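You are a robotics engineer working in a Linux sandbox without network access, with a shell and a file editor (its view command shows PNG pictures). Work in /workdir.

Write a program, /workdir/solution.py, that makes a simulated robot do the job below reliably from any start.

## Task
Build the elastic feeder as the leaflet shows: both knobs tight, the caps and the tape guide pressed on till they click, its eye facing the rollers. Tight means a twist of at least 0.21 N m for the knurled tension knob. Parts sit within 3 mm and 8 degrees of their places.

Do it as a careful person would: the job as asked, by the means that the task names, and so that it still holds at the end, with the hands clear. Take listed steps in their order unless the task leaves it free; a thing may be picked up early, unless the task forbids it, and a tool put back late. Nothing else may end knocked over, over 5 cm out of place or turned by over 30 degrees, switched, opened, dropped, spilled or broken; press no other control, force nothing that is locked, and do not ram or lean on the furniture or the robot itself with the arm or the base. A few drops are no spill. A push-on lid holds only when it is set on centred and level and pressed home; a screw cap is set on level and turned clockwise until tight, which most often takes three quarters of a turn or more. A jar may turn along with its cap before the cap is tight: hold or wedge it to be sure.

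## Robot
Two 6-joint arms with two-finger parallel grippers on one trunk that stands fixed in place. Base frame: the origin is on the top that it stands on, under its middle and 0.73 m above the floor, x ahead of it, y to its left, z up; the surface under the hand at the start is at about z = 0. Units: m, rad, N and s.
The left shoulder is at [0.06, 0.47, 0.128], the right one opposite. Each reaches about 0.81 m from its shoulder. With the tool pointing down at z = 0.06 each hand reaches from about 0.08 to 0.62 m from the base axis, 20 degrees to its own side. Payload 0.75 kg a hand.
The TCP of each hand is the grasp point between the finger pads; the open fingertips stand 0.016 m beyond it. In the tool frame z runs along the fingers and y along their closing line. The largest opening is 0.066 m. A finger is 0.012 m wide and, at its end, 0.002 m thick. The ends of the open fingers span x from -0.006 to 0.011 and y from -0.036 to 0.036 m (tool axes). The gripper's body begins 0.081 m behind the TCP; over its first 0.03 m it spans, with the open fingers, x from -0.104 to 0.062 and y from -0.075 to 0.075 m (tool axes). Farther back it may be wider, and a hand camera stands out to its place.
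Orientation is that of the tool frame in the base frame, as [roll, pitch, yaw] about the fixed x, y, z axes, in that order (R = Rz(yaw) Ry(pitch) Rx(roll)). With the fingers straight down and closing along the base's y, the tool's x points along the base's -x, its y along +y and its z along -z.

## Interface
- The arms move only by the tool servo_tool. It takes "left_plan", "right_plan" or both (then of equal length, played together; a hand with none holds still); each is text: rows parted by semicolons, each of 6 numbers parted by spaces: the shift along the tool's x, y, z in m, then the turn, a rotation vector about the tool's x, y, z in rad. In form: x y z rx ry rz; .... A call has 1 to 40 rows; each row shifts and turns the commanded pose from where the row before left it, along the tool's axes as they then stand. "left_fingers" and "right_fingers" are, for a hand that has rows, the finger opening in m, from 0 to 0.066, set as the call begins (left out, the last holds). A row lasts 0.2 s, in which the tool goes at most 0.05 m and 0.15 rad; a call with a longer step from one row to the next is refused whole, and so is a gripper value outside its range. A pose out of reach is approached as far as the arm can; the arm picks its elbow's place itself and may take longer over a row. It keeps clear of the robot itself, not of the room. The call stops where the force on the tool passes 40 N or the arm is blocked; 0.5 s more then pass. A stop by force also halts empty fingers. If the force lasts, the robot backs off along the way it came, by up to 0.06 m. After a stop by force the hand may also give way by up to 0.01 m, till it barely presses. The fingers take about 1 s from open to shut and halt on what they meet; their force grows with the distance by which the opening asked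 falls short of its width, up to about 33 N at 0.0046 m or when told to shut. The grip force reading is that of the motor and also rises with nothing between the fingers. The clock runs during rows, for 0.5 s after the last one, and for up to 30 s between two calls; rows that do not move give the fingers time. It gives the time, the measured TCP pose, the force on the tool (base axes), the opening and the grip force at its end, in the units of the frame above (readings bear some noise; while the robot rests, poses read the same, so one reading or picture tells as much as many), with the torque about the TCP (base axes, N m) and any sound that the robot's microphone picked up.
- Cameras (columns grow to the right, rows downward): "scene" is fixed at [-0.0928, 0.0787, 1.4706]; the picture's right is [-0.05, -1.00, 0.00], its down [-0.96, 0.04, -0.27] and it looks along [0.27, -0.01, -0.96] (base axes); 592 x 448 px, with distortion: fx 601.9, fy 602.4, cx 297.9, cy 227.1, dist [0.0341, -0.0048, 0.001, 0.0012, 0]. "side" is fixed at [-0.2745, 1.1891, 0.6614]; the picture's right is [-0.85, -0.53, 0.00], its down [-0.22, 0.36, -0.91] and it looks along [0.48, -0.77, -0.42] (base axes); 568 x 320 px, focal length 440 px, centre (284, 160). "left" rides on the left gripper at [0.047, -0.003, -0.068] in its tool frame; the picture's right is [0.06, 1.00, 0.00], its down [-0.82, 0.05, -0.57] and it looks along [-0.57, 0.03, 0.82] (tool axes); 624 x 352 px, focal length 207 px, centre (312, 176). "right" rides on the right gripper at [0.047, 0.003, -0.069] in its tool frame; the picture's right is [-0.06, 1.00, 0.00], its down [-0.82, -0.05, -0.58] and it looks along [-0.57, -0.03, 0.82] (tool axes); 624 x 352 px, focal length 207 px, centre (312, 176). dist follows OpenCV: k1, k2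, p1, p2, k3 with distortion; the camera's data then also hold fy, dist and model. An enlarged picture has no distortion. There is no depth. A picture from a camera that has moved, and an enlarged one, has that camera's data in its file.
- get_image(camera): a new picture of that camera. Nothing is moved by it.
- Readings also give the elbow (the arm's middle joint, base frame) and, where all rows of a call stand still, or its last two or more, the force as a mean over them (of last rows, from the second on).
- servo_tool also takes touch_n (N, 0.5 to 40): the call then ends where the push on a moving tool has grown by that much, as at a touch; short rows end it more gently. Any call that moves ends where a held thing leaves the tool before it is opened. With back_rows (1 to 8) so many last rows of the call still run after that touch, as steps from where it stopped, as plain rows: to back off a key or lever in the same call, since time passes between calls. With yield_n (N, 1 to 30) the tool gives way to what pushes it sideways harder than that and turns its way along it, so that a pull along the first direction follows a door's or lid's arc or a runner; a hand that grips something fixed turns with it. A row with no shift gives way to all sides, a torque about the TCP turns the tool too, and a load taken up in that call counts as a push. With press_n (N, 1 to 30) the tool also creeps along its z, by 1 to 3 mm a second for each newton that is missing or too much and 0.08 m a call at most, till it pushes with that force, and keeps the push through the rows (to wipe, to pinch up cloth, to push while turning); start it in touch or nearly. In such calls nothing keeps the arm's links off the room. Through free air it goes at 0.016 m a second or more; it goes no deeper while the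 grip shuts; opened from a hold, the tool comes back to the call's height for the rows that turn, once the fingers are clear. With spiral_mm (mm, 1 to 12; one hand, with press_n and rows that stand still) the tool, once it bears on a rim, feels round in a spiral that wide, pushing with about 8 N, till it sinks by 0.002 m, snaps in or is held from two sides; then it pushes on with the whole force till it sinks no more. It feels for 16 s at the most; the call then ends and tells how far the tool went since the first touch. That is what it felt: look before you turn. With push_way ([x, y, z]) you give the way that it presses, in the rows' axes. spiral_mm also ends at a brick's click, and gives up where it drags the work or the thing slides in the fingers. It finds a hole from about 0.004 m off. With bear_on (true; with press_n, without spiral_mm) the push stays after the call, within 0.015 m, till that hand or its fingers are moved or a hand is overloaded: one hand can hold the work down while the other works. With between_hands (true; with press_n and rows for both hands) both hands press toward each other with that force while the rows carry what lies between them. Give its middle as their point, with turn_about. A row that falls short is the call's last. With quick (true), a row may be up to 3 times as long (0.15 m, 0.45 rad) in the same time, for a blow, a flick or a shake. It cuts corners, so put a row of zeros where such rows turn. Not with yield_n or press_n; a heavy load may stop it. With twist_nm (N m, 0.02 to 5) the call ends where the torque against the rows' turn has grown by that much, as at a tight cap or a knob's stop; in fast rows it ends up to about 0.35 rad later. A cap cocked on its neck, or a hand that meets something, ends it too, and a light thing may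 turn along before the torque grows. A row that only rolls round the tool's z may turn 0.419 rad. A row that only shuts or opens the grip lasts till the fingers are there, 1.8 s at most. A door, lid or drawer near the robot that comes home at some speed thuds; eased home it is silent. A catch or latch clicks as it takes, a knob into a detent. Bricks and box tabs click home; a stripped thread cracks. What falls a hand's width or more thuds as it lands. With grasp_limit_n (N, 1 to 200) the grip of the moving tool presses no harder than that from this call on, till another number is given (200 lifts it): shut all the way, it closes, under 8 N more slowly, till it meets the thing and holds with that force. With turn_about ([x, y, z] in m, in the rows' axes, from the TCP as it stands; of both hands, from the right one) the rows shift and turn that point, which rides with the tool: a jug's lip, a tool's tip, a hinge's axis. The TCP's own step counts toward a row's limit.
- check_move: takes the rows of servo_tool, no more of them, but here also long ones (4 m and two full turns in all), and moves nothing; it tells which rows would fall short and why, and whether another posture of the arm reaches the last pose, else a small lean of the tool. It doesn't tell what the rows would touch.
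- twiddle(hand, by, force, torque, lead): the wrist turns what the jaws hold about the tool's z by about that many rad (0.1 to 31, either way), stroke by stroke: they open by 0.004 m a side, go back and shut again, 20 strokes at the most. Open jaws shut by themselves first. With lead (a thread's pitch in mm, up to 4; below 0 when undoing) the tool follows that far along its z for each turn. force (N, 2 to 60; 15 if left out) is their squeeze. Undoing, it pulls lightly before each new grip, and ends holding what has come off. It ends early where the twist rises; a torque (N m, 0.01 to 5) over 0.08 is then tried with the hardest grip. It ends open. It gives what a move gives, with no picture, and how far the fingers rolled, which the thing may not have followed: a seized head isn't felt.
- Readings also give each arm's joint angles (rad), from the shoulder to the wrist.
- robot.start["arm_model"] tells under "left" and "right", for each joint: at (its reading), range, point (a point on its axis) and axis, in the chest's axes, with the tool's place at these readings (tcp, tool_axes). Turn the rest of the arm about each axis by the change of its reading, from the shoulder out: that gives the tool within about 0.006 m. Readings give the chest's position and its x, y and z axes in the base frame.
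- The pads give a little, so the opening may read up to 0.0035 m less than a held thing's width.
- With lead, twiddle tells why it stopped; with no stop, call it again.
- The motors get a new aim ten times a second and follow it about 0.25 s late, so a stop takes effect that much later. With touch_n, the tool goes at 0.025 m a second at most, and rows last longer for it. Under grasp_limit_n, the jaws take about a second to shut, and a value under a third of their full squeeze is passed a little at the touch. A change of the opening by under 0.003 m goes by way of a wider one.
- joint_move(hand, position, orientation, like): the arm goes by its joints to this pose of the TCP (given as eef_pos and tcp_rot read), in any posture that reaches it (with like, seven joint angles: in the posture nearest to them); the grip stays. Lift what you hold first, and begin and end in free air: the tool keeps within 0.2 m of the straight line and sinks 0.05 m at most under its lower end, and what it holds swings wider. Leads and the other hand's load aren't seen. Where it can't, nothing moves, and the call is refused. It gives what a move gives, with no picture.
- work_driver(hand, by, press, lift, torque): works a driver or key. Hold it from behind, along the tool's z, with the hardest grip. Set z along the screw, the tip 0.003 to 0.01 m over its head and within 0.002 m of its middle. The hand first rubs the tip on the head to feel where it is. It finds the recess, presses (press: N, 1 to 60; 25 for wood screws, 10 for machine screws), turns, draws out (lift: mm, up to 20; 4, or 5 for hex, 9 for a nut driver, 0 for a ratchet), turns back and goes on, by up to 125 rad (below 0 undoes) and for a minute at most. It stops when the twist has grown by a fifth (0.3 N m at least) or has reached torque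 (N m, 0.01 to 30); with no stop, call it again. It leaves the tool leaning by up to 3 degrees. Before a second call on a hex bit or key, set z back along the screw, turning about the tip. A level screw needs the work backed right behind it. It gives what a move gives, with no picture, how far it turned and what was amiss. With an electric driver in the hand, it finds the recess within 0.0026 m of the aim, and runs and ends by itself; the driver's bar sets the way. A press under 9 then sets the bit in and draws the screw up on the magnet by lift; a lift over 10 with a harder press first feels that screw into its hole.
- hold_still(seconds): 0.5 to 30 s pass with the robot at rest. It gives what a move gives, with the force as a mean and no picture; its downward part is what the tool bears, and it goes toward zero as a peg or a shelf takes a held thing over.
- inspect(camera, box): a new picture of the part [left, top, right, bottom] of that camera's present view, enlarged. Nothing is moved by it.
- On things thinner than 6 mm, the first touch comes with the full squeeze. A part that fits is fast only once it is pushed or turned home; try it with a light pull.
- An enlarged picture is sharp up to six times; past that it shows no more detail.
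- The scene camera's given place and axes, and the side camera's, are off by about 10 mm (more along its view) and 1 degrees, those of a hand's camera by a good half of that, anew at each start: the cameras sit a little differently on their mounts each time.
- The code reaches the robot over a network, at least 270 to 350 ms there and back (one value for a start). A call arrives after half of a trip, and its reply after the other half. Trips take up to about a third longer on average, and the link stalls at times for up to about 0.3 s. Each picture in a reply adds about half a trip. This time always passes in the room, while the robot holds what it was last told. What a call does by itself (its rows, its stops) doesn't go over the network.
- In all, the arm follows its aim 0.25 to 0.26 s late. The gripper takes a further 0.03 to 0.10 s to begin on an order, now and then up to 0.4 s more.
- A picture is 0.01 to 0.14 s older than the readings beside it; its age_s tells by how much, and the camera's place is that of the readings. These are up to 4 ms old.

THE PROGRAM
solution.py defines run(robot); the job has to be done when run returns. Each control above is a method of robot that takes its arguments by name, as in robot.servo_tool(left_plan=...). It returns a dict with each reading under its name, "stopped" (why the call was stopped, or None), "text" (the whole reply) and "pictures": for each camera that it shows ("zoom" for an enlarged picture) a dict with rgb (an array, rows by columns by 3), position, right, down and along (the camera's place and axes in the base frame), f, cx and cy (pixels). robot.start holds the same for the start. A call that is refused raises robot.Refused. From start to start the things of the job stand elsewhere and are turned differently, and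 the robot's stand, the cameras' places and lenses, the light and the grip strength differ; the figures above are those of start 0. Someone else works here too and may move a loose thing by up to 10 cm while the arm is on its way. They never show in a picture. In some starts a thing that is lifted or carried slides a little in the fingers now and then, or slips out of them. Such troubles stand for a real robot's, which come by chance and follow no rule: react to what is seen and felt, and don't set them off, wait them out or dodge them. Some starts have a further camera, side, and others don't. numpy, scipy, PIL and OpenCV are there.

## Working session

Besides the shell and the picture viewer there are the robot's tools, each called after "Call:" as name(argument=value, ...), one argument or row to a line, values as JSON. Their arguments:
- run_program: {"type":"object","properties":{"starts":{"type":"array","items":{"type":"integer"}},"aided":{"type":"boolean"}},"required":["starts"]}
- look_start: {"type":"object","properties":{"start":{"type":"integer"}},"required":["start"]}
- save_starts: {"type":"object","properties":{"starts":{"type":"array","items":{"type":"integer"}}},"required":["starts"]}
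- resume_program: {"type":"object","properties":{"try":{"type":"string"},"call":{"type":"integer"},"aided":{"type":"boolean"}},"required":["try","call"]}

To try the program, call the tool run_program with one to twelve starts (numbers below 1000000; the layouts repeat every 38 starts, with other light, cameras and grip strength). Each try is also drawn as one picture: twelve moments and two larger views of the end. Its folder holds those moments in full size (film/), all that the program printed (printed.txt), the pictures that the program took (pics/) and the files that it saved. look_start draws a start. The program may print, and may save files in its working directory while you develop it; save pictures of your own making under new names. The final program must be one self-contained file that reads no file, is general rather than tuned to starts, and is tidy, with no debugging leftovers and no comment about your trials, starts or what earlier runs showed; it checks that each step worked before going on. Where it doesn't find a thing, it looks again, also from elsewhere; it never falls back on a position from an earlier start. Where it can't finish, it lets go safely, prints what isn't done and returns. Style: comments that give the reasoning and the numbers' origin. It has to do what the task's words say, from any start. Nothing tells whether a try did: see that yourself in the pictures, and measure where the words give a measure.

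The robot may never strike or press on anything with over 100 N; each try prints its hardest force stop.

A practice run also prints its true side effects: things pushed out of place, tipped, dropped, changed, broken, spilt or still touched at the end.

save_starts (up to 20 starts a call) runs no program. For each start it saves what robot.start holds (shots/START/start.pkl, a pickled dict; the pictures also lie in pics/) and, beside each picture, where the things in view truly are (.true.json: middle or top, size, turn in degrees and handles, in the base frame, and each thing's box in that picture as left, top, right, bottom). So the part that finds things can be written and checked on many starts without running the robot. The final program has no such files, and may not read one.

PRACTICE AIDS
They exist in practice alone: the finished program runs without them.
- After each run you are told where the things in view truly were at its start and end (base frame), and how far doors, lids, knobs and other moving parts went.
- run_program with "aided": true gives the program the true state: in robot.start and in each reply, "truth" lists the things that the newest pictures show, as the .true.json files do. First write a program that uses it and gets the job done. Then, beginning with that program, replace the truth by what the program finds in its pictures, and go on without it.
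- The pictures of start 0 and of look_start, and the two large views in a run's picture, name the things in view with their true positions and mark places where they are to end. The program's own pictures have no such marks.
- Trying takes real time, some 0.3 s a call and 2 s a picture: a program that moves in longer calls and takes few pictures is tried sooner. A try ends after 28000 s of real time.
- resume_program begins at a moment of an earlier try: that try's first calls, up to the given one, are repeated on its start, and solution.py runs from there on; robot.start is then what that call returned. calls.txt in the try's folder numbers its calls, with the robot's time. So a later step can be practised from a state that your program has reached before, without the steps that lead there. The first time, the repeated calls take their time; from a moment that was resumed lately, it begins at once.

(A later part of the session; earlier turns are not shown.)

Call:
run_program(
  starts=[6,9,11,15,18],
)

```text
start 6: the program ran to its end; ended at 1700 s after 886 calls; force stops 0; side effects: none; picture: runs/024_start6/film.png
truly, at the start (base frame, m): feeder base middle [0.31, 0.022, 0.052], turned -87.0 degrees; brake pad middle [0.43, 0.117, 0.004], turned -117.0 degrees; spool plate middle [0.238, 0.438, 0.005], turned -86.0 degrees; black elastic spool middle [0.604, 0.329, 0.026], turned 111.0 degrees; spool collar middle [0.352, 0.34, 0.006], turned 127.0 degrees; brake pad middle [0.401, 0.219, 0.004], turned -171.0 degrees; spool plate middle [0.317, 0.448, 0.005], turned 7.0 degrees; white elastic spool middle [0.192, 0.227, 0.026], turned 98.0 degrees; spool collar middle [0.496, 0.364, 0.006], turned 105.0 degrees; small roller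 middle [0.182, -0.291, 0.015], turned -154.0 degrees; large roller middle [0.252, -0.364, 0.015], turned 78.0 degrees; small roller middle [0.49, -0.088, 0.015], turned 38.0 degrees; roller bridge middle [0.42, -0.394, 0.005], turned -66.0 degrees; knurled tension knob middle [0.29, -0.174, 0.008], turned 97.0 degrees; knurled tension knob middle [0.342, -0.246, 0.008], turned -142.0 degrees; pin cap middle [0.412, 0.015, 0.009], turned 69.0 degrees
truly, at the end (base frame, m): feeder base middle [0.31, 0.021, 0.052], turned -87.0 degrees; brake pad middle [0.317, 0.119, 0.017], turned -123.0 degrees; spool plate middle [0.321, 0.04, 0.025], turned -135.0 degrees; black elastic spool middle [0.317, 0.12, 0.056], turned -57.0 degrees; spool collar middle [0.317, 0.12, 0.088], turned 99.0 degrees; brake pad middle [0.321, 0.039, 0.017], turned 164.0 degrees; spool plate middle [0.316, 0.12, 0.025], turned -38.0 degrees; white elastic spool middle [0.321, 0.039, 0.056], turned 100.0 degrees; spool collar middle [0.321, 0.04, 0.088], turned 54.0 degrees; small roller middle [0.271, -0.044, 0.028], turned -151.0 degrees; large roller middle [0.313, -0.043, 0.028], turned 90.0 degrees; small roller middle [0.355, -0.04, 0.028], turned -69.0 degrees; roller bridge middle [0.314, -0.042, 0.048], turned -87.0 degrees; knurled tension knob middle [0.321, 0.04, 0.101], turned 84.0 degrees; knurled tension knob middle [0.317, 0.12, 0.101], turned -115.0 degrees; pin cap middle [0.355, -0.04, 0.061], turned 91.0 degrees
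The feeder is built.

start 9: the program ran to its end; ended at 1873 s after 1002 calls; force stops 0; side effects: none; picture: runs/024_start9/film.png
truly, at the start (base frame, m): feeder base middle [0.202, 0.147, 0.052], turned 78.0 degrees; brake pad middle [0.42, 0.28, 0.004], turned 176.0 degrees; spool plate middle [0.398, 0.513, 0.005], turned 78.0 degrees; black elastic spool middle [0.214, 0.557, 0.026], turned -87.0 degrees; spool collar middle [0.416, -0.035, 0.006], turned -64.0 degrees; brake pad middle [0.408, 0.07, 0.004], turned -60.0 degrees; spool plate middle [0.432, 0.387, 0.005], turned 63.0 degrees; white elastic spool middle [0.23, 0.427, 0.026], turned -16.0 degrees; spool collar middle [0.329, 0.32, 0.006], turned 179.0 degrees; small roller middle [0.474, -0.176, 0.015], turned -77.0 degrees; large roller middle [0.36, -0.068, 0.015], turned 11.0 degrees; small roller middle [0.333, -0.129, 0.015], turned 40.0 degrees; roller bridge middle [0.191, -0.053, 0.005], turned 104.0 degrees; knurled tension knob middle [0.444, -0.376, 0.008], turned 47.0 degrees; knurled tension knob middle [0.242, -0.27, 0.008], turned 127.0 degrees; pin cap middle [0.479, -0.235, 0.009], turned -121.0 degrees
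truly, at the end (base frame, m): feeder base middle [0.202, 0.147, 0.052], turned 78.0 degrees; brake pad middle [0.186, 0.132, 0.017], turned 135.0 degrees; spool plate middle [0.17, 0.053, 0.025], turned -4.0 degrees; black elastic spool middle [0.17, 0.054, 0.056], turned 141.0 degrees; spool collar middle [0.186, 0.131, 0.088], turned -78.0 degrees; brake pad middle [0.17, 0.053, 0.017], turned -89.0 degrees; spool plate middle [0.186, 0.131, 0.025], turned 12.0 degrees; white elastic spool middle [0.186, 0.132, 0.056], turned -69.0 degrees; spool collar middle [0.17, 0.054, 0.088], turned 125.0 degrees; small roller middle [0.174, 0.218, 0.028], turned 31.0 degrees; large roller middle [0.215, 0.21, 0.028], turned 30.0 degrees; small roller middle [0.256, 0.201, 0.028], turned 100.0 degrees; roller bridge middle [0.215, 0.21, 0.048], turned 79.0 degrees; knurled tension knob middle [0.17, 0.054, 0.101], turned 83.0 degrees; knurled tension knob middle [0.186, 0.132, 0.101], turned 132.0 degrees; pin cap middle [0.174, 0.218, 0.061], turned -62.0 degrees
The feeder is built.

start 11: the program ran to its end; ended at 1643 s after 878 calls; force stops 0; side effects: none; picture: runs/024_start11/film.png
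truly, at the start (base frame, m): feeder base middle [0.275, -0.06, 0.052], turned -90.0 degrees; brake pad middle [0.397, 0.036, 0.004], turned -81.0 degrees; spool plate middle [0.383, 0.241, 0.005], turned 14.0 degrees; black elastic spool middle [0.076, 0.334, 0.026], turned -11.0 degrees; spool collar middle [0.379, -0.115, 0.006], turned -132.0 degrees; brake pad middle [0.117, 0.208, 0.004], turned -6.0 degrees; spool plate middle [0.377, 0.139, 0.005], turned 24.0 degrees; white elastic spool middle [0.237, 0.153, 0.026], turned 80.0 degrees; spool collar middle [0.179, 0.332, 0.006], turned -75.0 degrees; small roller middle [0.322, -0.424, 0.015], turned -33.0 degrees; large roller middle [0.619, -0.361, 0.015], turned 115.0 degrees; small roller middle [0.198, -0.326, 0.015], turned -84.0 degrees; roller bridge middle [0.468, -0.322, 0.005], turned 63.0 degrees; knurled tension knob middle [0.378, -0.179, 0.008], turned -177.0 degrees; knurled tension knob middle [0.408, -0.25, 0.008], turned 25.0 degrees; pin cap middle [0.129, -0.126, 0.009], turned 75.0 degrees
truly, at the end (base frame, m): feeder base middle [0.275, -0.06, 0.052], turned -90.0 degrees; brake pad middle [0.288, -0.042, 0.017], turned -77.0 degrees; spool plate middle [0.288, -0.042, 0.025], turned -5.0 degrees; black elastic spool middle [0.287, 0.038, 0.056], turned -51.0 degrees; spool collar middle [0.287, 0.038, 0.088], turned 117.0 degrees; brake pad middle [0.287, 0.038, 0.017], turned 14.0 degrees; spool plate middle [0.288, 0.038, 0.025], turned 14.0 degrees; white elastic spool middle [0.287, -0.043, 0.056], turned 71.0 degrees; spool collar middle [0.287, -0.042, 0.088], turned 165.0 degrees; small roller middle [0.233, -0.123, 0.028], turned 7.0 degrees; large roller middle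 [0.275, -0.124, 0.028], turned -133.0 degrees; small roller middle [0.317, -0.123, 0.028], turned -94.0 degrees; roller bridge middle [0.276, -0.124, 0.048], turned 91.0 degrees; knurled tension knob middle [0.287, -0.042, 0.101], turned -156.0 degrees; knurled tension knob middle [0.287, 0.038, 0.101], turned 29.0 degrees; pin cap middle [0.317, -0.124, 0.061], turned 43.0 degrees
The feeder is built.

start 15: the program ran to its end; ended at 1786 s after 1020 calls; force stops 0; side effects: none; picture: runs/024_start15/film.png
truly, at the start (base frame, m): feeder base middle [0.209, 0.186, 0.052], turned -17.0 degrees; brake pad middle [0.187, 0.326, 0.004], turned -21.0 degrees; spool plate middle [0.443, 0.249, 0.005], turned 62.0 degrees; black elastic spool middle [0.443, 0.468, 0.026], turned -170.0 degrees; spool collar middle [0.336, 0.35, 0.006], turned -65.0 degrees; brake pad middle [0.426, 0.153, 0.004], turned 2.0 degrees; spool plate middle [0.222, 0.405, 0.005], turned -36.0 degrees; white elastic spool middle [0.33, 0.467, 0.026], turned 23.0 degrees; spool collar middle [0.414, 0.401, 0.006], turned 133.0 degrees; small roller middle [0.471, -0.118, 0.015], turned 110.0 degrees; large roller middle [0.407, -0.096, 0.015], turned 107.0 degrees; small roller middle [0.348, -0.219, 0.015], turned 176.0 degrees; roller bridge middle [0.435, -0.322, 0.005], turned 128.0 degrees; knurled tension knob middle [0.314, -0.136, 0.008], turned -84.0 degrees; knurled tension knob middle [0.45, -0.197, 0.008], turned -54.0 degrees; pin cap middle [0.267, 0.004, 0.009], turned 74.0 degrees
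truly, at the end (base frame, m): feeder base middle [0.209, 0.186, 0.052], turned -17.0 degrees; brake pad middle [0.196, 0.202, 0.017], turned -37.0 degrees; spool plate middle [0.118, 0.225, 0.025], turned 26.0 degrees; black elastic spool middle [0.119, 0.225, 0.056], turned 115.0 degrees; spool collar middle [0.119, 0.225, 0.088], turned -121.0 degrees; brake pad middle [0.119, 0.225, 0.017], turned -31.0 degrees; spool plate middle [0.196, 0.203, 0.025], turned -82.0 degrees; white elastic spool middle [0.196, 0.202, 0.056], turned -33.0 degrees; spool collar middle [0.196, 0.202, 0.088], turned 74.0 degrees; small roller middle [0.258, 0.127, 0.028], turned -128.0 degrees; large roller middle [0.27, 0.168, 0.028], turned 72.0 degrees; small roller middle [0.282, 0.208, 0.028], turned 180.0 degrees; roller bridge middle [0.27, 0.167, 0.048], turned 164.0 degrees; knurled tension knob middle [0.195, 0.203, 0.101], turned -82.0 degrees; knurled tension knob middle [0.119, 0.226, 0.101], turned -54.0 degrees; pin cap middle [0.258, 0.127, 0.061], turned 88.0 degrees
The feeder is built.

start 18: the program ran to its end; ended at 1736 s after 1011 calls; force stops 0; side effects: none; picture: runs/024_start18/film.png
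truly, at the start (base frame, m): feeder base middle [0.42, -0.003, 0.052], turned -99.0 degrees; brake pad middle [0.267, 0.349, 0.004], turned -134.0 degrees; spool plate middle [0.236, 0.016, 0.005], turned -74.0 degrees; black elastic spool middle [0.535, 0.265, 0.026], turned 89.0 degrees; spool collar middle [0.617, 0.309, 0.006], turned 92.0 degrees; brake pad middle [0.371, 0.398, 0.004], turned -21.0 degrees; spool plate middle [0.322, 0.205, 0.005], turned -175.0 degrees; white elastic spool middle [0.129, 0.017, 0.026], turned 44.0 degrees; spool collar middle [0.155, 0.301, 0.006], turned -171.0 degrees; small roller middle [0.417, -0.388, 0.015], turned 52.0 degrees; large roller middle [0.271, -0.227, 0.015], turned -59.0 degrees; small roller middle [0.557, -0.282, 0.015], turned -2.0 degrees; roller bridge middle [0.189, -0.36, 0.005], turned -7.0 degrees; knurled tension knob middle [0.337, -0.264, 0.008], turned -63.0 degrees; knurled tension knob middle [0.445, -0.204, 0.008], turned 16.0 degrees; pin cap middle [0.277, -0.133, 0.009], turned -110.0 degrees
truly, at the end (base frame, m): feeder base middle [0.42, -0.002, 0.052], turned -98.0 degrees; brake pad middle [0.447, 0.093, 0.017], turned -144.0 degrees; spool plate middle [0.447, 0.093, 0.025], turned -54.0 degrees; black elastic spool middle [0.446, 0.093, 0.056], turned 10.0 degrees; spool collar middle [0.435, 0.015, 0.088], turned 55.0 degrees; brake pad middle [0.435, 0.014, 0.017], turned -100.0 degrees; spool plate middle [0.435, 0.014, 0.025], turned 166.0 degrees; white elastic spool middle [0.435, 0.014, 0.056], turned 175.0 degrees; spool collar middle [0.446, 0.093, 0.088], turned -160.0 degrees; small roller middle [0.369, -0.058, 0.028], turned 85.0 degrees; large roller middle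 [0.411, -0.065, 0.028], turned -78.0 degrees; small roller middle [0.452, -0.071, 0.028], turned 39.0 degrees; roller bridge middle [0.41, -0.066, 0.048], turned 82.0 degrees; knurled tension knob middle [0.446, 0.093, 0.101], turned -16.0 degrees; knurled tension knob middle [0.435, 0.014, 0.101], turned 21.0 degrees; pin cap middle [0.369, -0.059, 0.061], turned -107.0 degrees
The feeder is built.
```

```bash
cd /workdir; for k in 6 9 11 15 18; do echo "--- $k"; grep -E 'SETBACK|REFUSED|UNFIN|BLOCKED|FAILED|turned.*True|on pin guide|pressed (cap|guide)' runs/024_start$k/dbg.txt | cut -c1-170; done; cat dev/e12.py; cat dev/e13.py; cat dev/rec.py
```

```text
--- 6
[206] pressed cap height 0.2 ['snap']
[244] pressed cap height -0.4 ['snap']
[285] pressed guide height -0.9 ['snap']
[289] on pin guide [ 0.1 -0.2  0. ] yaw 0.0 0.59
[352] entered pad -1.7 BLOCKED
[751] turned 39.07 True [0.24 0.27 0.33 0.33 0.28 0.16 0.22 0.25 0.39 0.43]
[875] turned 38.57 True [0.23 0.24 0.28 0.33 0.39 0.41]
--- 9
[88] entered small roller 0.4 BLOCKED
[98] entered small roller 0.3 BLOCKED
[101] SETBACK the small roller won't go onto the pin
[182] SETBACK the small roller has gone
[309] pressed cap height -0.1 ['snap']
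[362] pressed cap height 0.2 ['snap']
[371] SETBACK things lie otherwise than planned
[403] pressed guide height -0.1 ['snap']
[407] on pin guide [0.1 0.1 0.3] yaw -0.0 0.57
[833] turned 38.52 True [0.23 0.27 0.3  0.35 0.42]
[991] turned 39.18 True [0.26 0.32 0.33 0.37 0.29 0.23 0.2  0.29 0.33 0.46]
--- 11
[204] pressed cap height -0.2 ['snap']
[230] pressed cap height -0.3 ['snap']
[239] SETBACK things lie otherwise than planned
[268] pressed guide height -0.0 ['snap']
[272] on pin guide [ 0.1 -0.   0.5] yaw 0.0 0.61
[318] measure pad FAILED 0.04
[318] SETBACK the pad isn't where it was seen
[464] SETBACK the black spool on the outer spindle isn't down
[734] turned 38.43 True [0.22 0.3  0.39 0.47]
[866] turned 38.44 True [0.22 0.22 0.29 0.35 0.41 0.49]
--- 15
[78] entered small roller -1.5 BLOCKED
[98] entered small roller 0.0 BLOCKED
[101] SETBACK the small roller won't go onto the pin
[327] pressed cap height -0.2 ['snap']
[353] pressed cap height -0.1 ['snap']
[384] pressed guide height -0.1 ['snap']
[388] on pin guide [ 0.1 -0.  -0.7] yaw 0.0 0.55
[840] turned 38.49 True [0.17 0.15 0.2  0.27 0.29 0.32 0.44]
[1011] turned 38.86 True [0.18 0.22 0.25 0.32 0.22 0.45 0.19 0.33]
--- 18
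[206] pressed cap height -0.3 ['snap']
[236] pressed cap height 0.4 ['snap']
[245] SETBACK things lie otherwise than planned
[269] pressed guide height 0.7 ['snap']
[273] on pin guide [ 0.4 -0.3  1. ] yaw -3.0 0.62
[785] turned 38.53 True [0.27 0.27 0.37 0.42]
[1000] turned 38.18 True [0.33 0.32 0.43]

def run(robot):
    job=Job(robot); KEEP['job']=job; job.prepare(); R=[]; KEEP['R']=R; rnd=np.random.default_rng(int(robot.start['left_eef_pos'][0]*1e5))
    order=[p for k in ('cap','guide','small roller','large roller','knob','spool','collar','bridge') for p in job.table.loose if p.kind==k]
    for part in order:
      for rep in range(3):
        try:
            if part not in job.table.loose: break
            sur=Surroundings(job.table,part); src=sur.site(part.pose); carry=Carry(job.arms,src,src); arm=carry.arm
            if not np.isfinite(carry.cost): break
            carry.spin=0; job.pick(carry,part.winding)
            site=sur.free_sites([part.position],1)[0]; t=rnd.choice([0,2,5])*DEG; a=rnd.uniform(0,6.3)
            goal=frame(site.pose[:3,3]+UP*0.067,turn_by([t*np.cos(a),t*np.sin(a),0])@part.pose[:3,:3])@arm.grip
            job.travel(arm,goal); arm.load=None
            arm.follow(arm.path_through([shifted(goal,[0,0,0.02])],0.01),opening_for(part,WIDE_GAP),rest=6)
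            heard=arm.reply.get('heard'); arm.rise(0.06); rep_=robot.get_image(camera=arm.side)
            tr=sorted(rep_['truth']['things'] if isinstance(rep_['truth'],dict) else rep_['truth'],key=lambda t:np.linalg.norm(np.array(t['centre'][:2])-site.pose[:2,3]))
            tr=[x for x in tr if part.kind.split()[-1] in x['name']]
            dbg('DROP',part.kind,round(t/DEG),heard,tr and (tr[0]['name'],'tilt',tr[0]['tilt'],'z',tr[0]['centre'][2],'moved',round(1e3*np.linalg.norm(np.array(tr[0]['centre'][:2])-site.pose[:2,3]))))
            if tr:
                part.pose=frame((*tr[0]['centre'][:2],0),part.pose[:3,:3]); job.table.loose.append(part)
            if not tr or tr[0]['tilt']>10: break
        except Setback as s:
            dbg('SETBACK',s); job.recover()
    job.clear_view()

def run(robot):
    job=Job(robot); KEEP['job']=job; job.prepare(); R=[]; KEEP['R']=R; note_step(job,'prep')
    for kind,x,y in (('collar',.45,.106),('small roller',.473,.163),('large roller',.315,-.086),('small roller',.294,.147),('knob',.441,-.131),('knob',.147,-.149),('cap',.36,.057),('guide',.355,.03),('cap',.36,-.13)):
        p=np.array([x,y,0]); arm=job.nearest_arm(p)
        for back,h,yaw in ((0.03,0.1,0),(0.06,0.085,0.5),(0.0,0.075,-0.9)):
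            v=job.view_of(arm,p,back,h,yaw)
            if v is None: continue
            job.travel(arm,v,0.066); arm.look(); arm.zoom_on(SHAPES[kind],frame(p),0.018); R.append((kind,p,len(CALLS)))
    job.clear_view()


# ---- DEV recorder
import pickle, sys, time, traceback, ctypes
cv2.setNumThreads(1)
try: _l=ctypes.CDLL("libc.so.6"); _l.mallopt(-3,1<<25); _l.mallopt(-1,1<<28)
except Exception: pass
np.set_printoptions(precision=4,suppress=True,linewidth=200,legacy='1.25')
CALLS=[]; OUT=open('dbg.txt','w'); KEEP={'pics':{},'fits':[],'steps':[],'moves':[]}
def dbg(*a): print('[%d]'%len(CALLS),*a,file=OUT,flush=True)
def note_picture(p,arm):
    p.n=len(CALLS); KEEP['pics'][p.n]=(p.pose,arm and arm.side,arm and arm.q,arm and arm.pose,np.median(arm.woods,0) if arm and arm.woods else None)
def note_fit(tag,part,p,pose,score,share,ref=None): KEEP['fits'].append((tag,part.kind,p.n,pose,score,share,ref))
def note_move(arm,r,rows,o):
    s=arm.side; KEEP['moves'].append((len(CALLS),s,arm.aim.copy(),arm.q.copy(),arm.trim.copy(),arm.direction.copy()))
    dbg('  .',s[0],len(rows),(arm.pose[:3,3]*1e3).round(),'err',((arm.pose-arm.aimed_pose)[:3,3]*1e3).round(1),'F',np.round(r.get(s+'_mean force',r[s+'_force'])),'w %.1f'%(arm.width*1e3),'t',(arm.trim*1e3).round(),arm.hitch or '',r.get('heard') or '')
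def note_step(job,step):
    c=job.calibration; KEEP['steps'].append((len(CALLS),str(step),c.x.copy(),c.covariance.copy(),dict(c.given_mount),[(p.kind,p.pose,p.score,list(p.shades)) for p in job.table.loose],job.table.leaflet,job.overview.correction,[(a.command,a.aim,a.direction,a.trim,np.median(a.woods,0)) for a in job.arms]))
    dbg('DONE',step)
def strip(r): return {a:(b if a!='pictures' else {c:{x:y for x,y in p.items() if x!='rgb'} for c,p in b.items()}) for a,b in r.items()}
class Rec:
    def __init__(s,robot): 
        s._r=robot; s.start=robot.start; s.Refused=robot.Refused
        if 'arm_model' not in s.start or s.start.get('time',1)>0:
            s.start=dict(robot.hold_still(seconds=0.5)); s.start['arm_model']={k:{'at':s.start[k+'_joint angles']} for k in ('left','right')}
    def __getattr__(s,n):
        f=getattr(s._r,n)
        def g(**k):
            try: r=f(**k)
            except s._r.Refused as e:
                CALLS.append((n,k,str(e))); dbg('REFUSED',n,e); raise
            CALLS.append((n,k,strip(r))); return r
        return g
_run=run
def run(robot):
    t0=time.time()
    try: _run(Rec(robot))
    except Exception: dbg(traceback.format_exc()); print(traceback.format_exc()[-400:])
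    finally:
        job=KEEP.pop('job',None)
        if job: c=job.calibration; KEEP['cal']=(c.x,c.covariance,c.given_mount)
        pickle.dump(dict(start=strip(robot.start),calls=CALLS,keep=KEEP),open('log.pkl','wb')); dbg('real',round(time.time()-t0),'cpu',round(time.process_time()))
```

```bash
cd /workdir && sed -n '/^\[6[0-9]\]/,/^\[135\]/p' runs/024_start9/dbg.txt | cut -c1-190 | grep -v ' base ' | head -90
```

```text
[60]   . l 72 [ 330. -131.  104.] err [-0.8  1.  -3.6] F [-1.  1. -1.] w 39.8 t [ 0.  0. -4.  0.]  
[61]   . l 0 [ 336. -129.   86.] err [-0.1  0.4 -3.1] F [ 0. -1.  1.] w 39.8 t [ 0.  0. -4.  0.]  
[63] measure small roller [ 0.9 -1.1] yaw 0 z -0.6 0.74
[64]   . l 0 [ 329. -129.   63.] err [ 0.5 -0.5 -2.7] F [ 3. -8. -0.] w 39.8 t [ 1. -0. -1. -1.]  
[65]   . l 0 [ 334. -127.   51.] err [ 0.4 -0.5 -1.4] F [ 1. -1.  1.] w 39.8 t [ 1. -0. -1. -1.]  
[66] measure small roller [0.3 0.2] yaw 0 z -1.0 0.59
[67]   . l 0 [ 335. -126.   22.] err [ 0.7 -0.2 -0.7] F [ 0. -1.  2.] w 39.8 t [ 1. -0.  0. -1.]  
[68]   . l 5 [ 335. -126.   20.] err [ 0.9  0.5 -3.4] F [-1.  2.  3.] w 22.5 t [ 1. -0.  0. -1.]  
[69] load small roller [ 9.3  0.5 19.6] moved [-0.5 -1.6 -1.1] [ 0.2  0.1 -0.1] 0.65
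[70]   . l 31 [254. 197. 115.] err [ 3.2 -0.9  2.4] F [ 2. -2. -1.] w 22.5 t [ 1. -0.  0. -1.]  
[71]   . l 0 [257. 201. 103.] err [ 1.3 -0.9  3.1] F [ 0. -1.  1.] w 22.5 t [ 1. -0.  0. -1.]  
[72] load small roller [ 9.3  0.5 19.8] moved [-0.1 -0.  -0.2] [ 0.  -0.1  0. ] 0.7
[73] offset [-0.02 -0.14] miss 0.14 over entry 19.2 [-0.7 -0.2 -0.1]
[74]   . l 0 [252. 198. 100.] err [ 1.1  0.2 -0.5] F [ 3. -1.  0.] w 22.5 t [ 0. -0. -2. -8.]  
[75]   . l 0 [256. 201.  89.] err [ 0.7 -0.4  0.4] F [ 0. -0.  2.] w 22.5 t [ 0. -0. -2. -8.]  
[76] load small roller [ 9.3  0.5 19.6] moved [0.1 0.1 0.2] [-0.  -0.1  0. ] 0.71
[77] offset [0.74 0.66] miss 0.99 over entry 5.4 [-0.3 -0.1  0.2]
[78]   . l 0 [257. 202.  77.] err [1.6 0.6 0.6] F [-0. -1.  2.] w 22.5 t [ 0. -0. -3. -8.]  
[78] entered small roller -5.4 
[79] load small roller [ 9.4  0.5 19.2] moved [0.3 0.  0.3] [ 0.1 -0.7 -0. ] 0.69
[80] offset [ 1.66 -0.23] miss 1.67 over entry -6.3 [-0.2 -0.9  0.3]
[81]   . l 2 [257. 203.  90.] err [ 1.   1.3 -4.1] F [-0. -1. -3.] w 22.5 t [ 0. -0. -3. -8.]  
[82] load small roller [ 9.5  0.4 19.2] moved [ 0.1  0.  -0. ] [ 0.1 -0.2 -0. ] 0.71
[83] offset [2.21 0.65] miss 2.30 over entry 8.5 [ 0.1 -1.1  0.6]
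[84]   . l 0 [252. 199.  97.] err [ 1.8  0.3 -2.7] F [ 3. -2.  0.] w 22.5 t [ 0. -0. -3. -8.]  
[85]   . l 0 [255. 201.  88.] err [-0.2 -0.5 -0.2] F [0. 0. 1.] w 22.5 t [ 0. -0. -3. -8.]  
[86] load small roller [ 9.5  0.4 19.2] moved [-0.  0. -0.] [ 0. -0. -0.] 0.7
[87] offset [0.4  1.44] miss 1.50 over entry 5.2 [-0.4 -0.1 -0. ]
[88]   . l 0 [257. 200.  83.] err [ 1.6 -2.5  6.4] F [-2.  5. 13.] w 22.5 t [ 0. -0. -3. -8.]  
[88] entered small roller 0.4 BLOCKED
[89] load small roller [ 9.5  0.4 19.2] moved [-0.  0. -0.] [-0.  -0.1  0. ] 0.69
[90] offset [-1.13 -0.71] miss 1.33 over entry 0.6 [-1.   0.8  0.3]
[91]   . l 2 [256. 204.  91.] err [ 0.5  1.9 -3.6] F [ 0. -0. -3.] w 22.5 t [ 0. -0. -3. -8.]  
[92] load small roller [ 9.5  0.4 19.2] moved [ 0. -0.  0.] [ 0. -0. -0.] 0.7
[93] offset [2.8  1.46] miss 3.15 over entry 9.2 [ 0.  -0.5  0.6]
[94]   . l 0 [252. 199.  95.] err [-0.1  1.3 -4.6] F [ 0. -0. -2.] w 22.5 t [ 0. -0. -3. -8.]  
[95]   . l 0 [257. 200.  88.] err [ 0.3 -0.7  0.3] F [-0. -1.  2.] w 22.5 t [ 0. -0. -3. -8.]  
[96] load small roller [ 9.5  0.3 19.2] moved [0. 0. 0.] [-0. -0.  0.] 0.71
[97] offset [-0.52  0.1 ] miss 0.53 over entry 5.8 [-0.3  0.   0.2]
[98]   . l 0 [259. 199.  82.] err [ 2.1 -2.2  6.2] F [-2.  4. 17.] w 22.5 t [ 0. -0. -3. -8.]  
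[98] entered small roller 0.3 BLOCKED
[99] load small roller [ 9.5  0.4 19.1] moved [ 0.1 -0.   0.1] [ 0.1 -0.3 -0. ] 0.69
[100] offset [-3.01 -2.46] miss 3.89 over entry 0.7 [-0.8  0.8  0.7]
[101]   . l 2 [257. 202.  89.] err [ 1.   1.  -4.7] F [-0. -1. -2.] w 22.5 t [ 0. -0. -3. -8.]  
[101] SETBACK the small roller won't go onto the pin
[102]   . l 6 [257. 202. 165.] err [ 0.5  0.5 -4.8] F [ 0.  0. -2.] w 22.5 t [ 0. -0. -3. -8.]  
[103]   . l 5 [257. 202. 166.] err [ 0.4  0.3 -3.7] F [ 1. -0. -2.] w 22.5 t [ 0. -0. -3. -8.]  
[104]   . l 9 [249. 327. 211.] err [-0.2  0.7 -2.5] F [ 0. -0. -3.] w 22.5 t [ 0. -0. -3. -8.]  
[105]   . l 0 [253. 330. 200.] err [-0.1  0.1 -0. ] F [ 0. -0.  1.] w 22.5 t [ 0. -0. -3. -8.]  
[107]   . l 40 [346. 254. 100.] err [-0.3 -0.1 -2.9] F [ 1.  0. -2.] w 22.5 t [ 0. -0. -3. -8.]  
[108]   . l 0 [349. 258.  91.] err [-0.3 -1.1 -0.1] F [1. 0. 1.] w 22.5 t [ 0. -0. -3. -8.]  
[109] load small roller [ 9.6  0.3 19. ] moved [-0.1 -0.1  0.1] [-0.1  0.5  0.1] 0.68
[110]   . l 0 [347. 253.  46.] err [ 0.9 -1.3  0.9] F [ 0. -0.  1.] w 22.5 t [ 0. -0. -3. -8.]  
[111]   . l 0 [349. 258.  33.] err [-0.  -1.4 -0. ] F [-1. -0.  1.] w 22.5 t [ 0. -0. -3. -8.]  
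[112]   . l 4 [350. 259.  21.] err [ 0.8 -0.7 -0.4] F [ 0. -1.  3.] w 22.5 t [ 0. -0. -3. -8.]  
[113]   . l 6 [351. 259.  21.] err [ 1.6 -0.6 -0.4] F [-0. -1. 10.] w 22.5 t [ 0. -0. -3. -8.]  
[114]   . l 2 [351. 259.  21.] err [ 1.6 -0.6  0.1] F [-2.  0.  8.] w 22.5 t [ 0. -0. -3. -8.]  
[115]   . l 5 [350. 259.  19.] err [ 1.1 -0.7 -1.5] F [ 0. -1.  4.] w 40.1 t [ 0. -0. -3. -8.]  
[116]   . l 3 [349. 259.  59.] err [-0.6  0.  -4.7] F [ 1. -0. -3.] w 40.4 t [ 0. -0. -3. -8.]  
[116] == the small roller on the front pin left cost 0.5 direct [0.352 0.259] tilt 0.00
[117]   . l 21 [350. 254.  97.] err [ 0.   0.5 -3. ] F [ 0.  0. -3.] w 40.4 t [ 0. -0. -3. -8.]  
[118]   . l 0 [354. 257.  88.] err [ 0.1 -1.3  0. ] F [ 0. -1.  0.] w 40.4 t [ 0. -0. -3. -8.]  
[120] measure small roller [ 0.3 -0. ] yaw 0 z 0.3 0.74
[121]   . l 0 [350. 254.  64.] err [ 0.7  0.3 -0. ] F [0. 0. 2.] w 40.4 t [-0.  1. -3. -2.]  
[122]   . l 0 [354. 259.  52.] err [ 0.3  0.4 -0.5] F [ 1. -1.  1.] w 40.4 t [-0.  1. -3. -2.]  
[123] measure small roller [-0.1  0.2] yaw 0 z 1.0 0.7
[124]   . l 0 [354. 259.  24.] err [1.3 0.3 0.1] F [ 0. -0.  1.] w 40.4 t [-0.  1. -2. -2.]  
[125]   . l 5 [354. 259.  23.] err [ 1.1  0.3 -0.6] F [-0. -1.  5.] w 22.9 t [-0.  1. -2. -2.]  
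[126] load small roller [ 2.9  0.4 22.5] moved [ 0.8 -0.8 -0.2] [-0.3  0.4  0. ] 0.67
[127]   . l 10 [254. 195. 111.] err [ 0.7  0.5 -1.7] F [ 2. -3. -1.] w 22.9 t [-0.  1. -2. -2.]  
[128]   . l 0 [259. 198. 102.] err [ 0.9 -0.1  0.5] F [ 0. -1.  1.] w 22.9 t [-0.  1. -2. -2.]  
[129] load small roller [ 2.9  0.3 22.8] moved [-0.1 -0.  -0.3] [0.1 0.  0. ] 0.66
[130] offset [-0.62 -2.2 ] miss 2.29 over entry 17.1 [-0.2  0.1 -0.2]
[131]   . l 0 [252. 196.  98.] err [ 0.6  0.  -2.7] F [ 1. -2. -1.] w 22.9 t [-0. -0. -3. -3.]  
[132]   . l 0 [257. 200.  89.] err [ 0.2 -0.1 -0.3] F [-1. -1.  1.] w 22.9 t [-0. -0. -3. -3.]  
[133] load small roller [ 2.8  0.3 22.5] moved [-0.  -0.   0.3] [-0.1 -0.1 -0. ] 0.66
[134] offset [0.18 0.44] miss 0.48 over entry 5.4 [-0.4 -0.1 -0.1]
[135]   . l 0 [257. 200.  77.] err [ 0.3  0.1 -0.1] F [ 0. -0.  2.] w 22.9 t [-0. -0. -3. -3.]  
```

```bash
cd /workdir && sed -n '/^\[6[0-9]\]/,/^\[104\]/p' runs/024_start15/dbg.txt | cut -c1-190 | grep -v ' base ' | head -60; echo; sed -n '/^\[45[0-9]\]/,/^\[480\]/p' runs/024_start11/dbg.txt | cut -c1-190 | grep -v ' base '|head -40
```

```text
[60]   . r 49 [ 475. -124.   97.] err [-1.8  0.3 -4. ] F [ 1.  0. -2.] w 40.1 t [ 0.  0. -3.  0.]  
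[61]   . r 0 [ 473. -120.   88.] err [ 0.5 -0.3 -0.8] F [ 2. -0.  2.] w 40.1 t [ 0.  0. -3.  0.]  
[63] measure small roller [-0.6 -0.6] yaw 0 z 1.7 0.71
[64]   . r 0 [ 476. -124.   66.] err [ 0.8  0.6 -0.7] F [1. 1. 2.] w 40.1 t [ 1. -0. -2.  2.]  
[65]   . r 0 [ 472. -120.   54.] err [ 1.3  0.1 -0.7] F [2. 1. 1.] w 40.1 t [ 1. -0. -2.  2.]  
[66] measure small roller [1.  0.4] yaw 0 z 1.3 0.63
[67]   . r 0 [ 473. -119.   26.] err [0.6 0.8 1.1] F [-3. -2. 10.] w 40.1 t [ 1. -0. -1.  2.]  
[68]   . r 5 [ 474. -120.   26.] err [ 2.1 -0.3  0.7] F [-2. -3. 11.] w 22.7 t [ 1. -0. -1.  2.]  
[69] load small roller [10.2  0.1 22.3] moved [1.3 0.3 0.3] [ 0.2 -0.1 -0. ] 0.67
[70]   . r 20 [263. 125. 124.] err [0.  1.5 2.1] F [-1. -1. -3.] w 22.4 t [ 1. -0. -1.  2.]  
[71]   . r 0 [259. 125. 102.] err [ 0.8  0.4 -1.4] F [1. 2. 2.] w 22.4 t [ 1. -0. -1.  2.]  
[72] load small roller [10.2  0.1 22.4] moved [ 0.   0.  -0.1] [0. 0. 0.] 0.72
[73] offset [-1.13 -2.4 ] miss 2.65 over entry 9.1 [-0.6 -0.1 -0.1]
[74]   . r 0 [267. 125. 104.] err [-0.1  0.8 -4.7] F [-0. -1. -1.] w 22.4 t [ 1.  0. -0. -3.]  
[75]   . r 0 [262. 127.  91.] err [-0.   1.  -0.4] F [-0.  2.  1.] w 22.4 t [ 1.  0. -0. -3.]  
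[76] load small roller [10.3  0.2 20.4] moved [-0.1 -0.9  1.8] [ 0. -0. -0.] 0.66
[77] offset [-0.19 -0.97] miss 0.99 over entry 6.5 [-0.4 -0.1  0.3]
[78]   . r 0 [261. 128.  82.] err [-0.5  1.   4.5] F [-1. -2. 15.] w 22.5 t [ 1.  0.  0. -3.]  
[78] entered small roller -1.5 BLOCKED
[79] load small roller [10.6  0.1 19.6] moved [ 0.1 -0.5  0.6] [-0.7  0.1  0. ] 0.69
[80] offset [-0.9  -1.69] miss 1.92 over entry -7.4 [-1.4  0.1  0.4]
[81]   . r 2 [260. 128.  93.] err [-1.6  1.  -2.2] F [-1. -1. -2.] w 22.4 t [ 1.  0.  0. -3.]  
[82] load small roller [10.8  0.2 19.4] moved [-0.1 -0.3  0.1] [-0.3  0.1  0. ] 0.71
[83] offset [-0.82 -0.52] miss 0.97 over entry 12.0 [-1.2  0.3  0.1]
[84]   . r 0 [266. 127. 102.] err [-0.1  1.8 -2.8] F [3. 8. 0.] w 22.4 t [ 1.  0.  0. -3.]  
[85]   . r 0 [260. 127.  88.] err [ 0.1  0.7 -0.2] F [0. 1. 1.] w 22.4 t [ 1.  0.  0. -3.]  
[86] load small roller [10.9  0.2 19.4] moved [-0.  -0.1 -0.1] [0.1 0.1 0. ] 0.73
[87] offset [-0.06 -2.12] miss 2.12 over entry 4.2 [-0.3 -0.   0.5]
[88]   . r 0 [260. 128.  76.] err [-0.3  0.8 -0.1] F [-1. -0.  3.] w 22.4 t [ 1.  0.  0. -3.]  
[88] entered small roller -6.1 
[89] load small roller [11.   0.2 19.3] moved [-0.  -0.   0.1] [ 0.1 -0.  -0. ] 0.73
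[90] offset [-0.74 -1.34] miss 1.53 over entry -6.3 [-0.2 -0.3  0.1]
[91]   . r 2 [259. 129.  90.] err [-1.1  1.4 -4.3] F [ 0.  0. -2.] w 22.4 t [ 1.  0.  0. -3.]  
[92] load small roller [11.   0.2 19.3] moved [ 0. -0.  0.] [0.  0.1 0. ] 0.73
[93] offset [-0.71 -0.38] miss 0.80 over entry 9.0 [-0.2 -0.  -0.2]
[94]   . r 0 [265. 128. 102.] err [-0.6  1.2 -3.4] F [-1. -2. -2.] w 22.4 t [ 1.  0.  0. -3.]  
[95]   . r 0 [261. 130.  89.] err [0.7 1.5 0.7] F [1. 2. 2.] w 22.4 t [ 1.  0.  0. -3.]  
[96] load small roller [11.   0.2 19.4] moved [-0.  -0.  -0.2] [0. 0. 0.] 0.72
[97] offset [0.08 0.6 ] miss 0.60 over entry 4.7 [-0.5 -0.1  0.6]
[98]   . r 0 [261. 132.  83.] err [1.2 2.9 6. ] F [ 0.  2. 14.] w 22.4 t [ 1.  0. -0. -3.]  
[98] entered small roller 0.0 BLOCKED
[99] load small roller [11.1  0.2 19.3] moved [ 0.  -0.1  0.1] [-0.  0.  0.] 0.74
[100] offset [0.26 3.99] miss 4.00 over entry 0.9 [ 0.6 -0.2 -0.2]
[101]   . r 2 [261. 132.  96.] err [0.4 3.  1.3] F [-0. -2. -1.] w 22.4 t [ 1.  0. -0. -3.]  
[101] SETBACK the small roller won't go onto the pin
[102]   . r 6 [259. 129. 166.] err [-1.1  0.4 -4.3] F [-3. -8. -2.] w 22.4 t [ 1.  0. -0. -3.]  
[103]   . r 5 [259. 130. 167.] err [-1.   0.6 -3.4] F [-2. -7. -2.] w 22.4 t [ 1.  0. -0. -3.]  
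[104]   . r 27 [  92. -240.  212.] err [-0.   0.1 -2.2] F [-1.  0. -2.] w 22.4 t [ 1.  0. -0. -3.]  

[450] offset [ 0.31 -0.94] miss 0.99 over entry 4.2 [-0.1  0.1 -0.2]
[451]   . l 0 [270.  33. 163.] err [ 0.  -1.6 -2.8] F [-0.  0. -2.] w 53.4 t [ 1.  1. -0. -3.]  
[452]   . l 0 [276.  35. 147.] err [-0.  -1.9  0.1] F [ 0. -1. -0.] w 53.4 t [ 1.  1. -0. -3.]  
[453] load spool [-14.6   1.2  33.2] moved [ 0.1 -0.  -0. ] [ 0.  -0.2 -0.1] 0.81
[454] offset [ 0.3  -0.25] miss 0.40 over entry 5.1 [ 0.  -0.1  0.2]
[455]   . l 0 [277.  35. 133.] err [ 0.8 -1.2 -1.2] F [-0. -1.  1.] w 53.4 t [ 1.  1. -0. -3.]  
[455] entered spool -7.2 
[456] load spool [-14.8   1.2  33. ] moved [ 0.2 -0.1  0.1] [-0.1 -0.3 -0. ] 0.79
[457] offset [-0.01  0.03] miss 0.03 over entry -8.0 [-0.1 -0.2  0. ]
[458]   . l 5 [277.  35. 125.] err [ 0.4 -0.8  4.4] F [-2.  3.  9.] w 53.4 t [ 1.  1. -0. -3.]  
[459]   . l 5 [276.  36. 125.] err [ 0.  -0.7 18.1] F [-4. -0. 24.] w 53.4 t [ 1.  1. -0. -3.]  
[459] pressed spool height 59.2 []
[460]   . l 2 [276.  35. 125.] err [ 0.  -0.8  0.2] F [-1.  3.  1.] w 53.4 t [ 1.  1. -0. -3.]  
[461]   . l 5 [276.  36. 123.] err [-0.2 -0.4 -2.5] F [-1.  4. -0.] w 63.5 t [ 1.  1. -0. -3.]  
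[463] on pin spool [-0.3  0.4 59.3] yaw 0.0 0.79
[464]   . l 6 [278.  34. 209.] err [ 1.8 -2.  -0.3] F [-2.  7. -3.] w 63.5 t [ 1.  1. -0. -3.]  
[464] SETBACK the black spool on the outer spindle isn't down
[465]   . l 16 [277.  35. 202.] err [ 2.8 -0.1 -0.4] F [ 0.  0. -1.] w 63.5 t [ 1.  1. -0. -3.]  
[466]   . l 0 [280.  35. 185.] err [ 0.  -1.5  1.2] F [ 0. -1.  2.] w 63.5 t [ 1.  1. -0. -3.]  
[468] on pin spool [-0.8  0.4 59.5] yaw 0.0 0.76
[469]   . l 0 [276.  35. 178.] err [ 1.9  0.  -1.5] F [ 2. -6.  2.] w 63.5 t [ 0.  1. -1. -4.]  
[470]   . l 0 [281.  36. 163.] err [ 0.7 -0.6  0.1] F [ 1. -1.  2.] w 63.5 t [ 0.  1. -1. -4.]  
[472]   . l 0 [281.  37. 127.] err [ 1.  -0.2 -0.2] F [-0. -1.  3.] w 63.5 t [ 0.  1. -1. -4.]  
[473]   . l 5 [280.  37. 124.] err [-0.1 -0.3 -3.3] F [-0. -2.  2.] w 53.3 t [ 0.  1. -1. -4.]  
[474]   . l 5 [281.  36. 112.] err [0.8 0.3 0.1] F [ 1. -2.  2.] w 53.3 t [ 0.  1. -1. -4.]  
[475]   . l 5 [281.  36.  96.] err [ 0.8 -0.1 -0. ] F [-1. -1.  1.] w 53.3 t [ 0.  1. -1. -4.]  
[476]   . l 5 [280.  36.  80.] err [ 0.6  0.  -0.6] F [ 1. -1.  1.] w 53.3 t [ 0.  1. -1. -4.]  
[477]   . l 5 [280.  37.  67.] err [0.5 0.5 2.2] F [-1. -2. 12.] w 53.3 t [ 0.  1. -1. -4.]  
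[478]   . l 6 [280.  36.  67.] err [0.6 0.2 2.7] F [-1. -1. 17.] w 53.3 t [ 0.  1. -1. -4.]  
[478] pressed spool height 2.7 []
[479]   . l 2 [280.  36.  67.] err [ 0.7  0.2 -0.1] F [-3.  1.  3.] w 53.3 t [ 0.  1. -1. -4.]  
[480]   . l 5 [280.  37.  64.] err [ 0.4  1.2 -3.6] F [-1.  1.  1.] w 63.4 t [ 0.  1. -1. -4.]  
```

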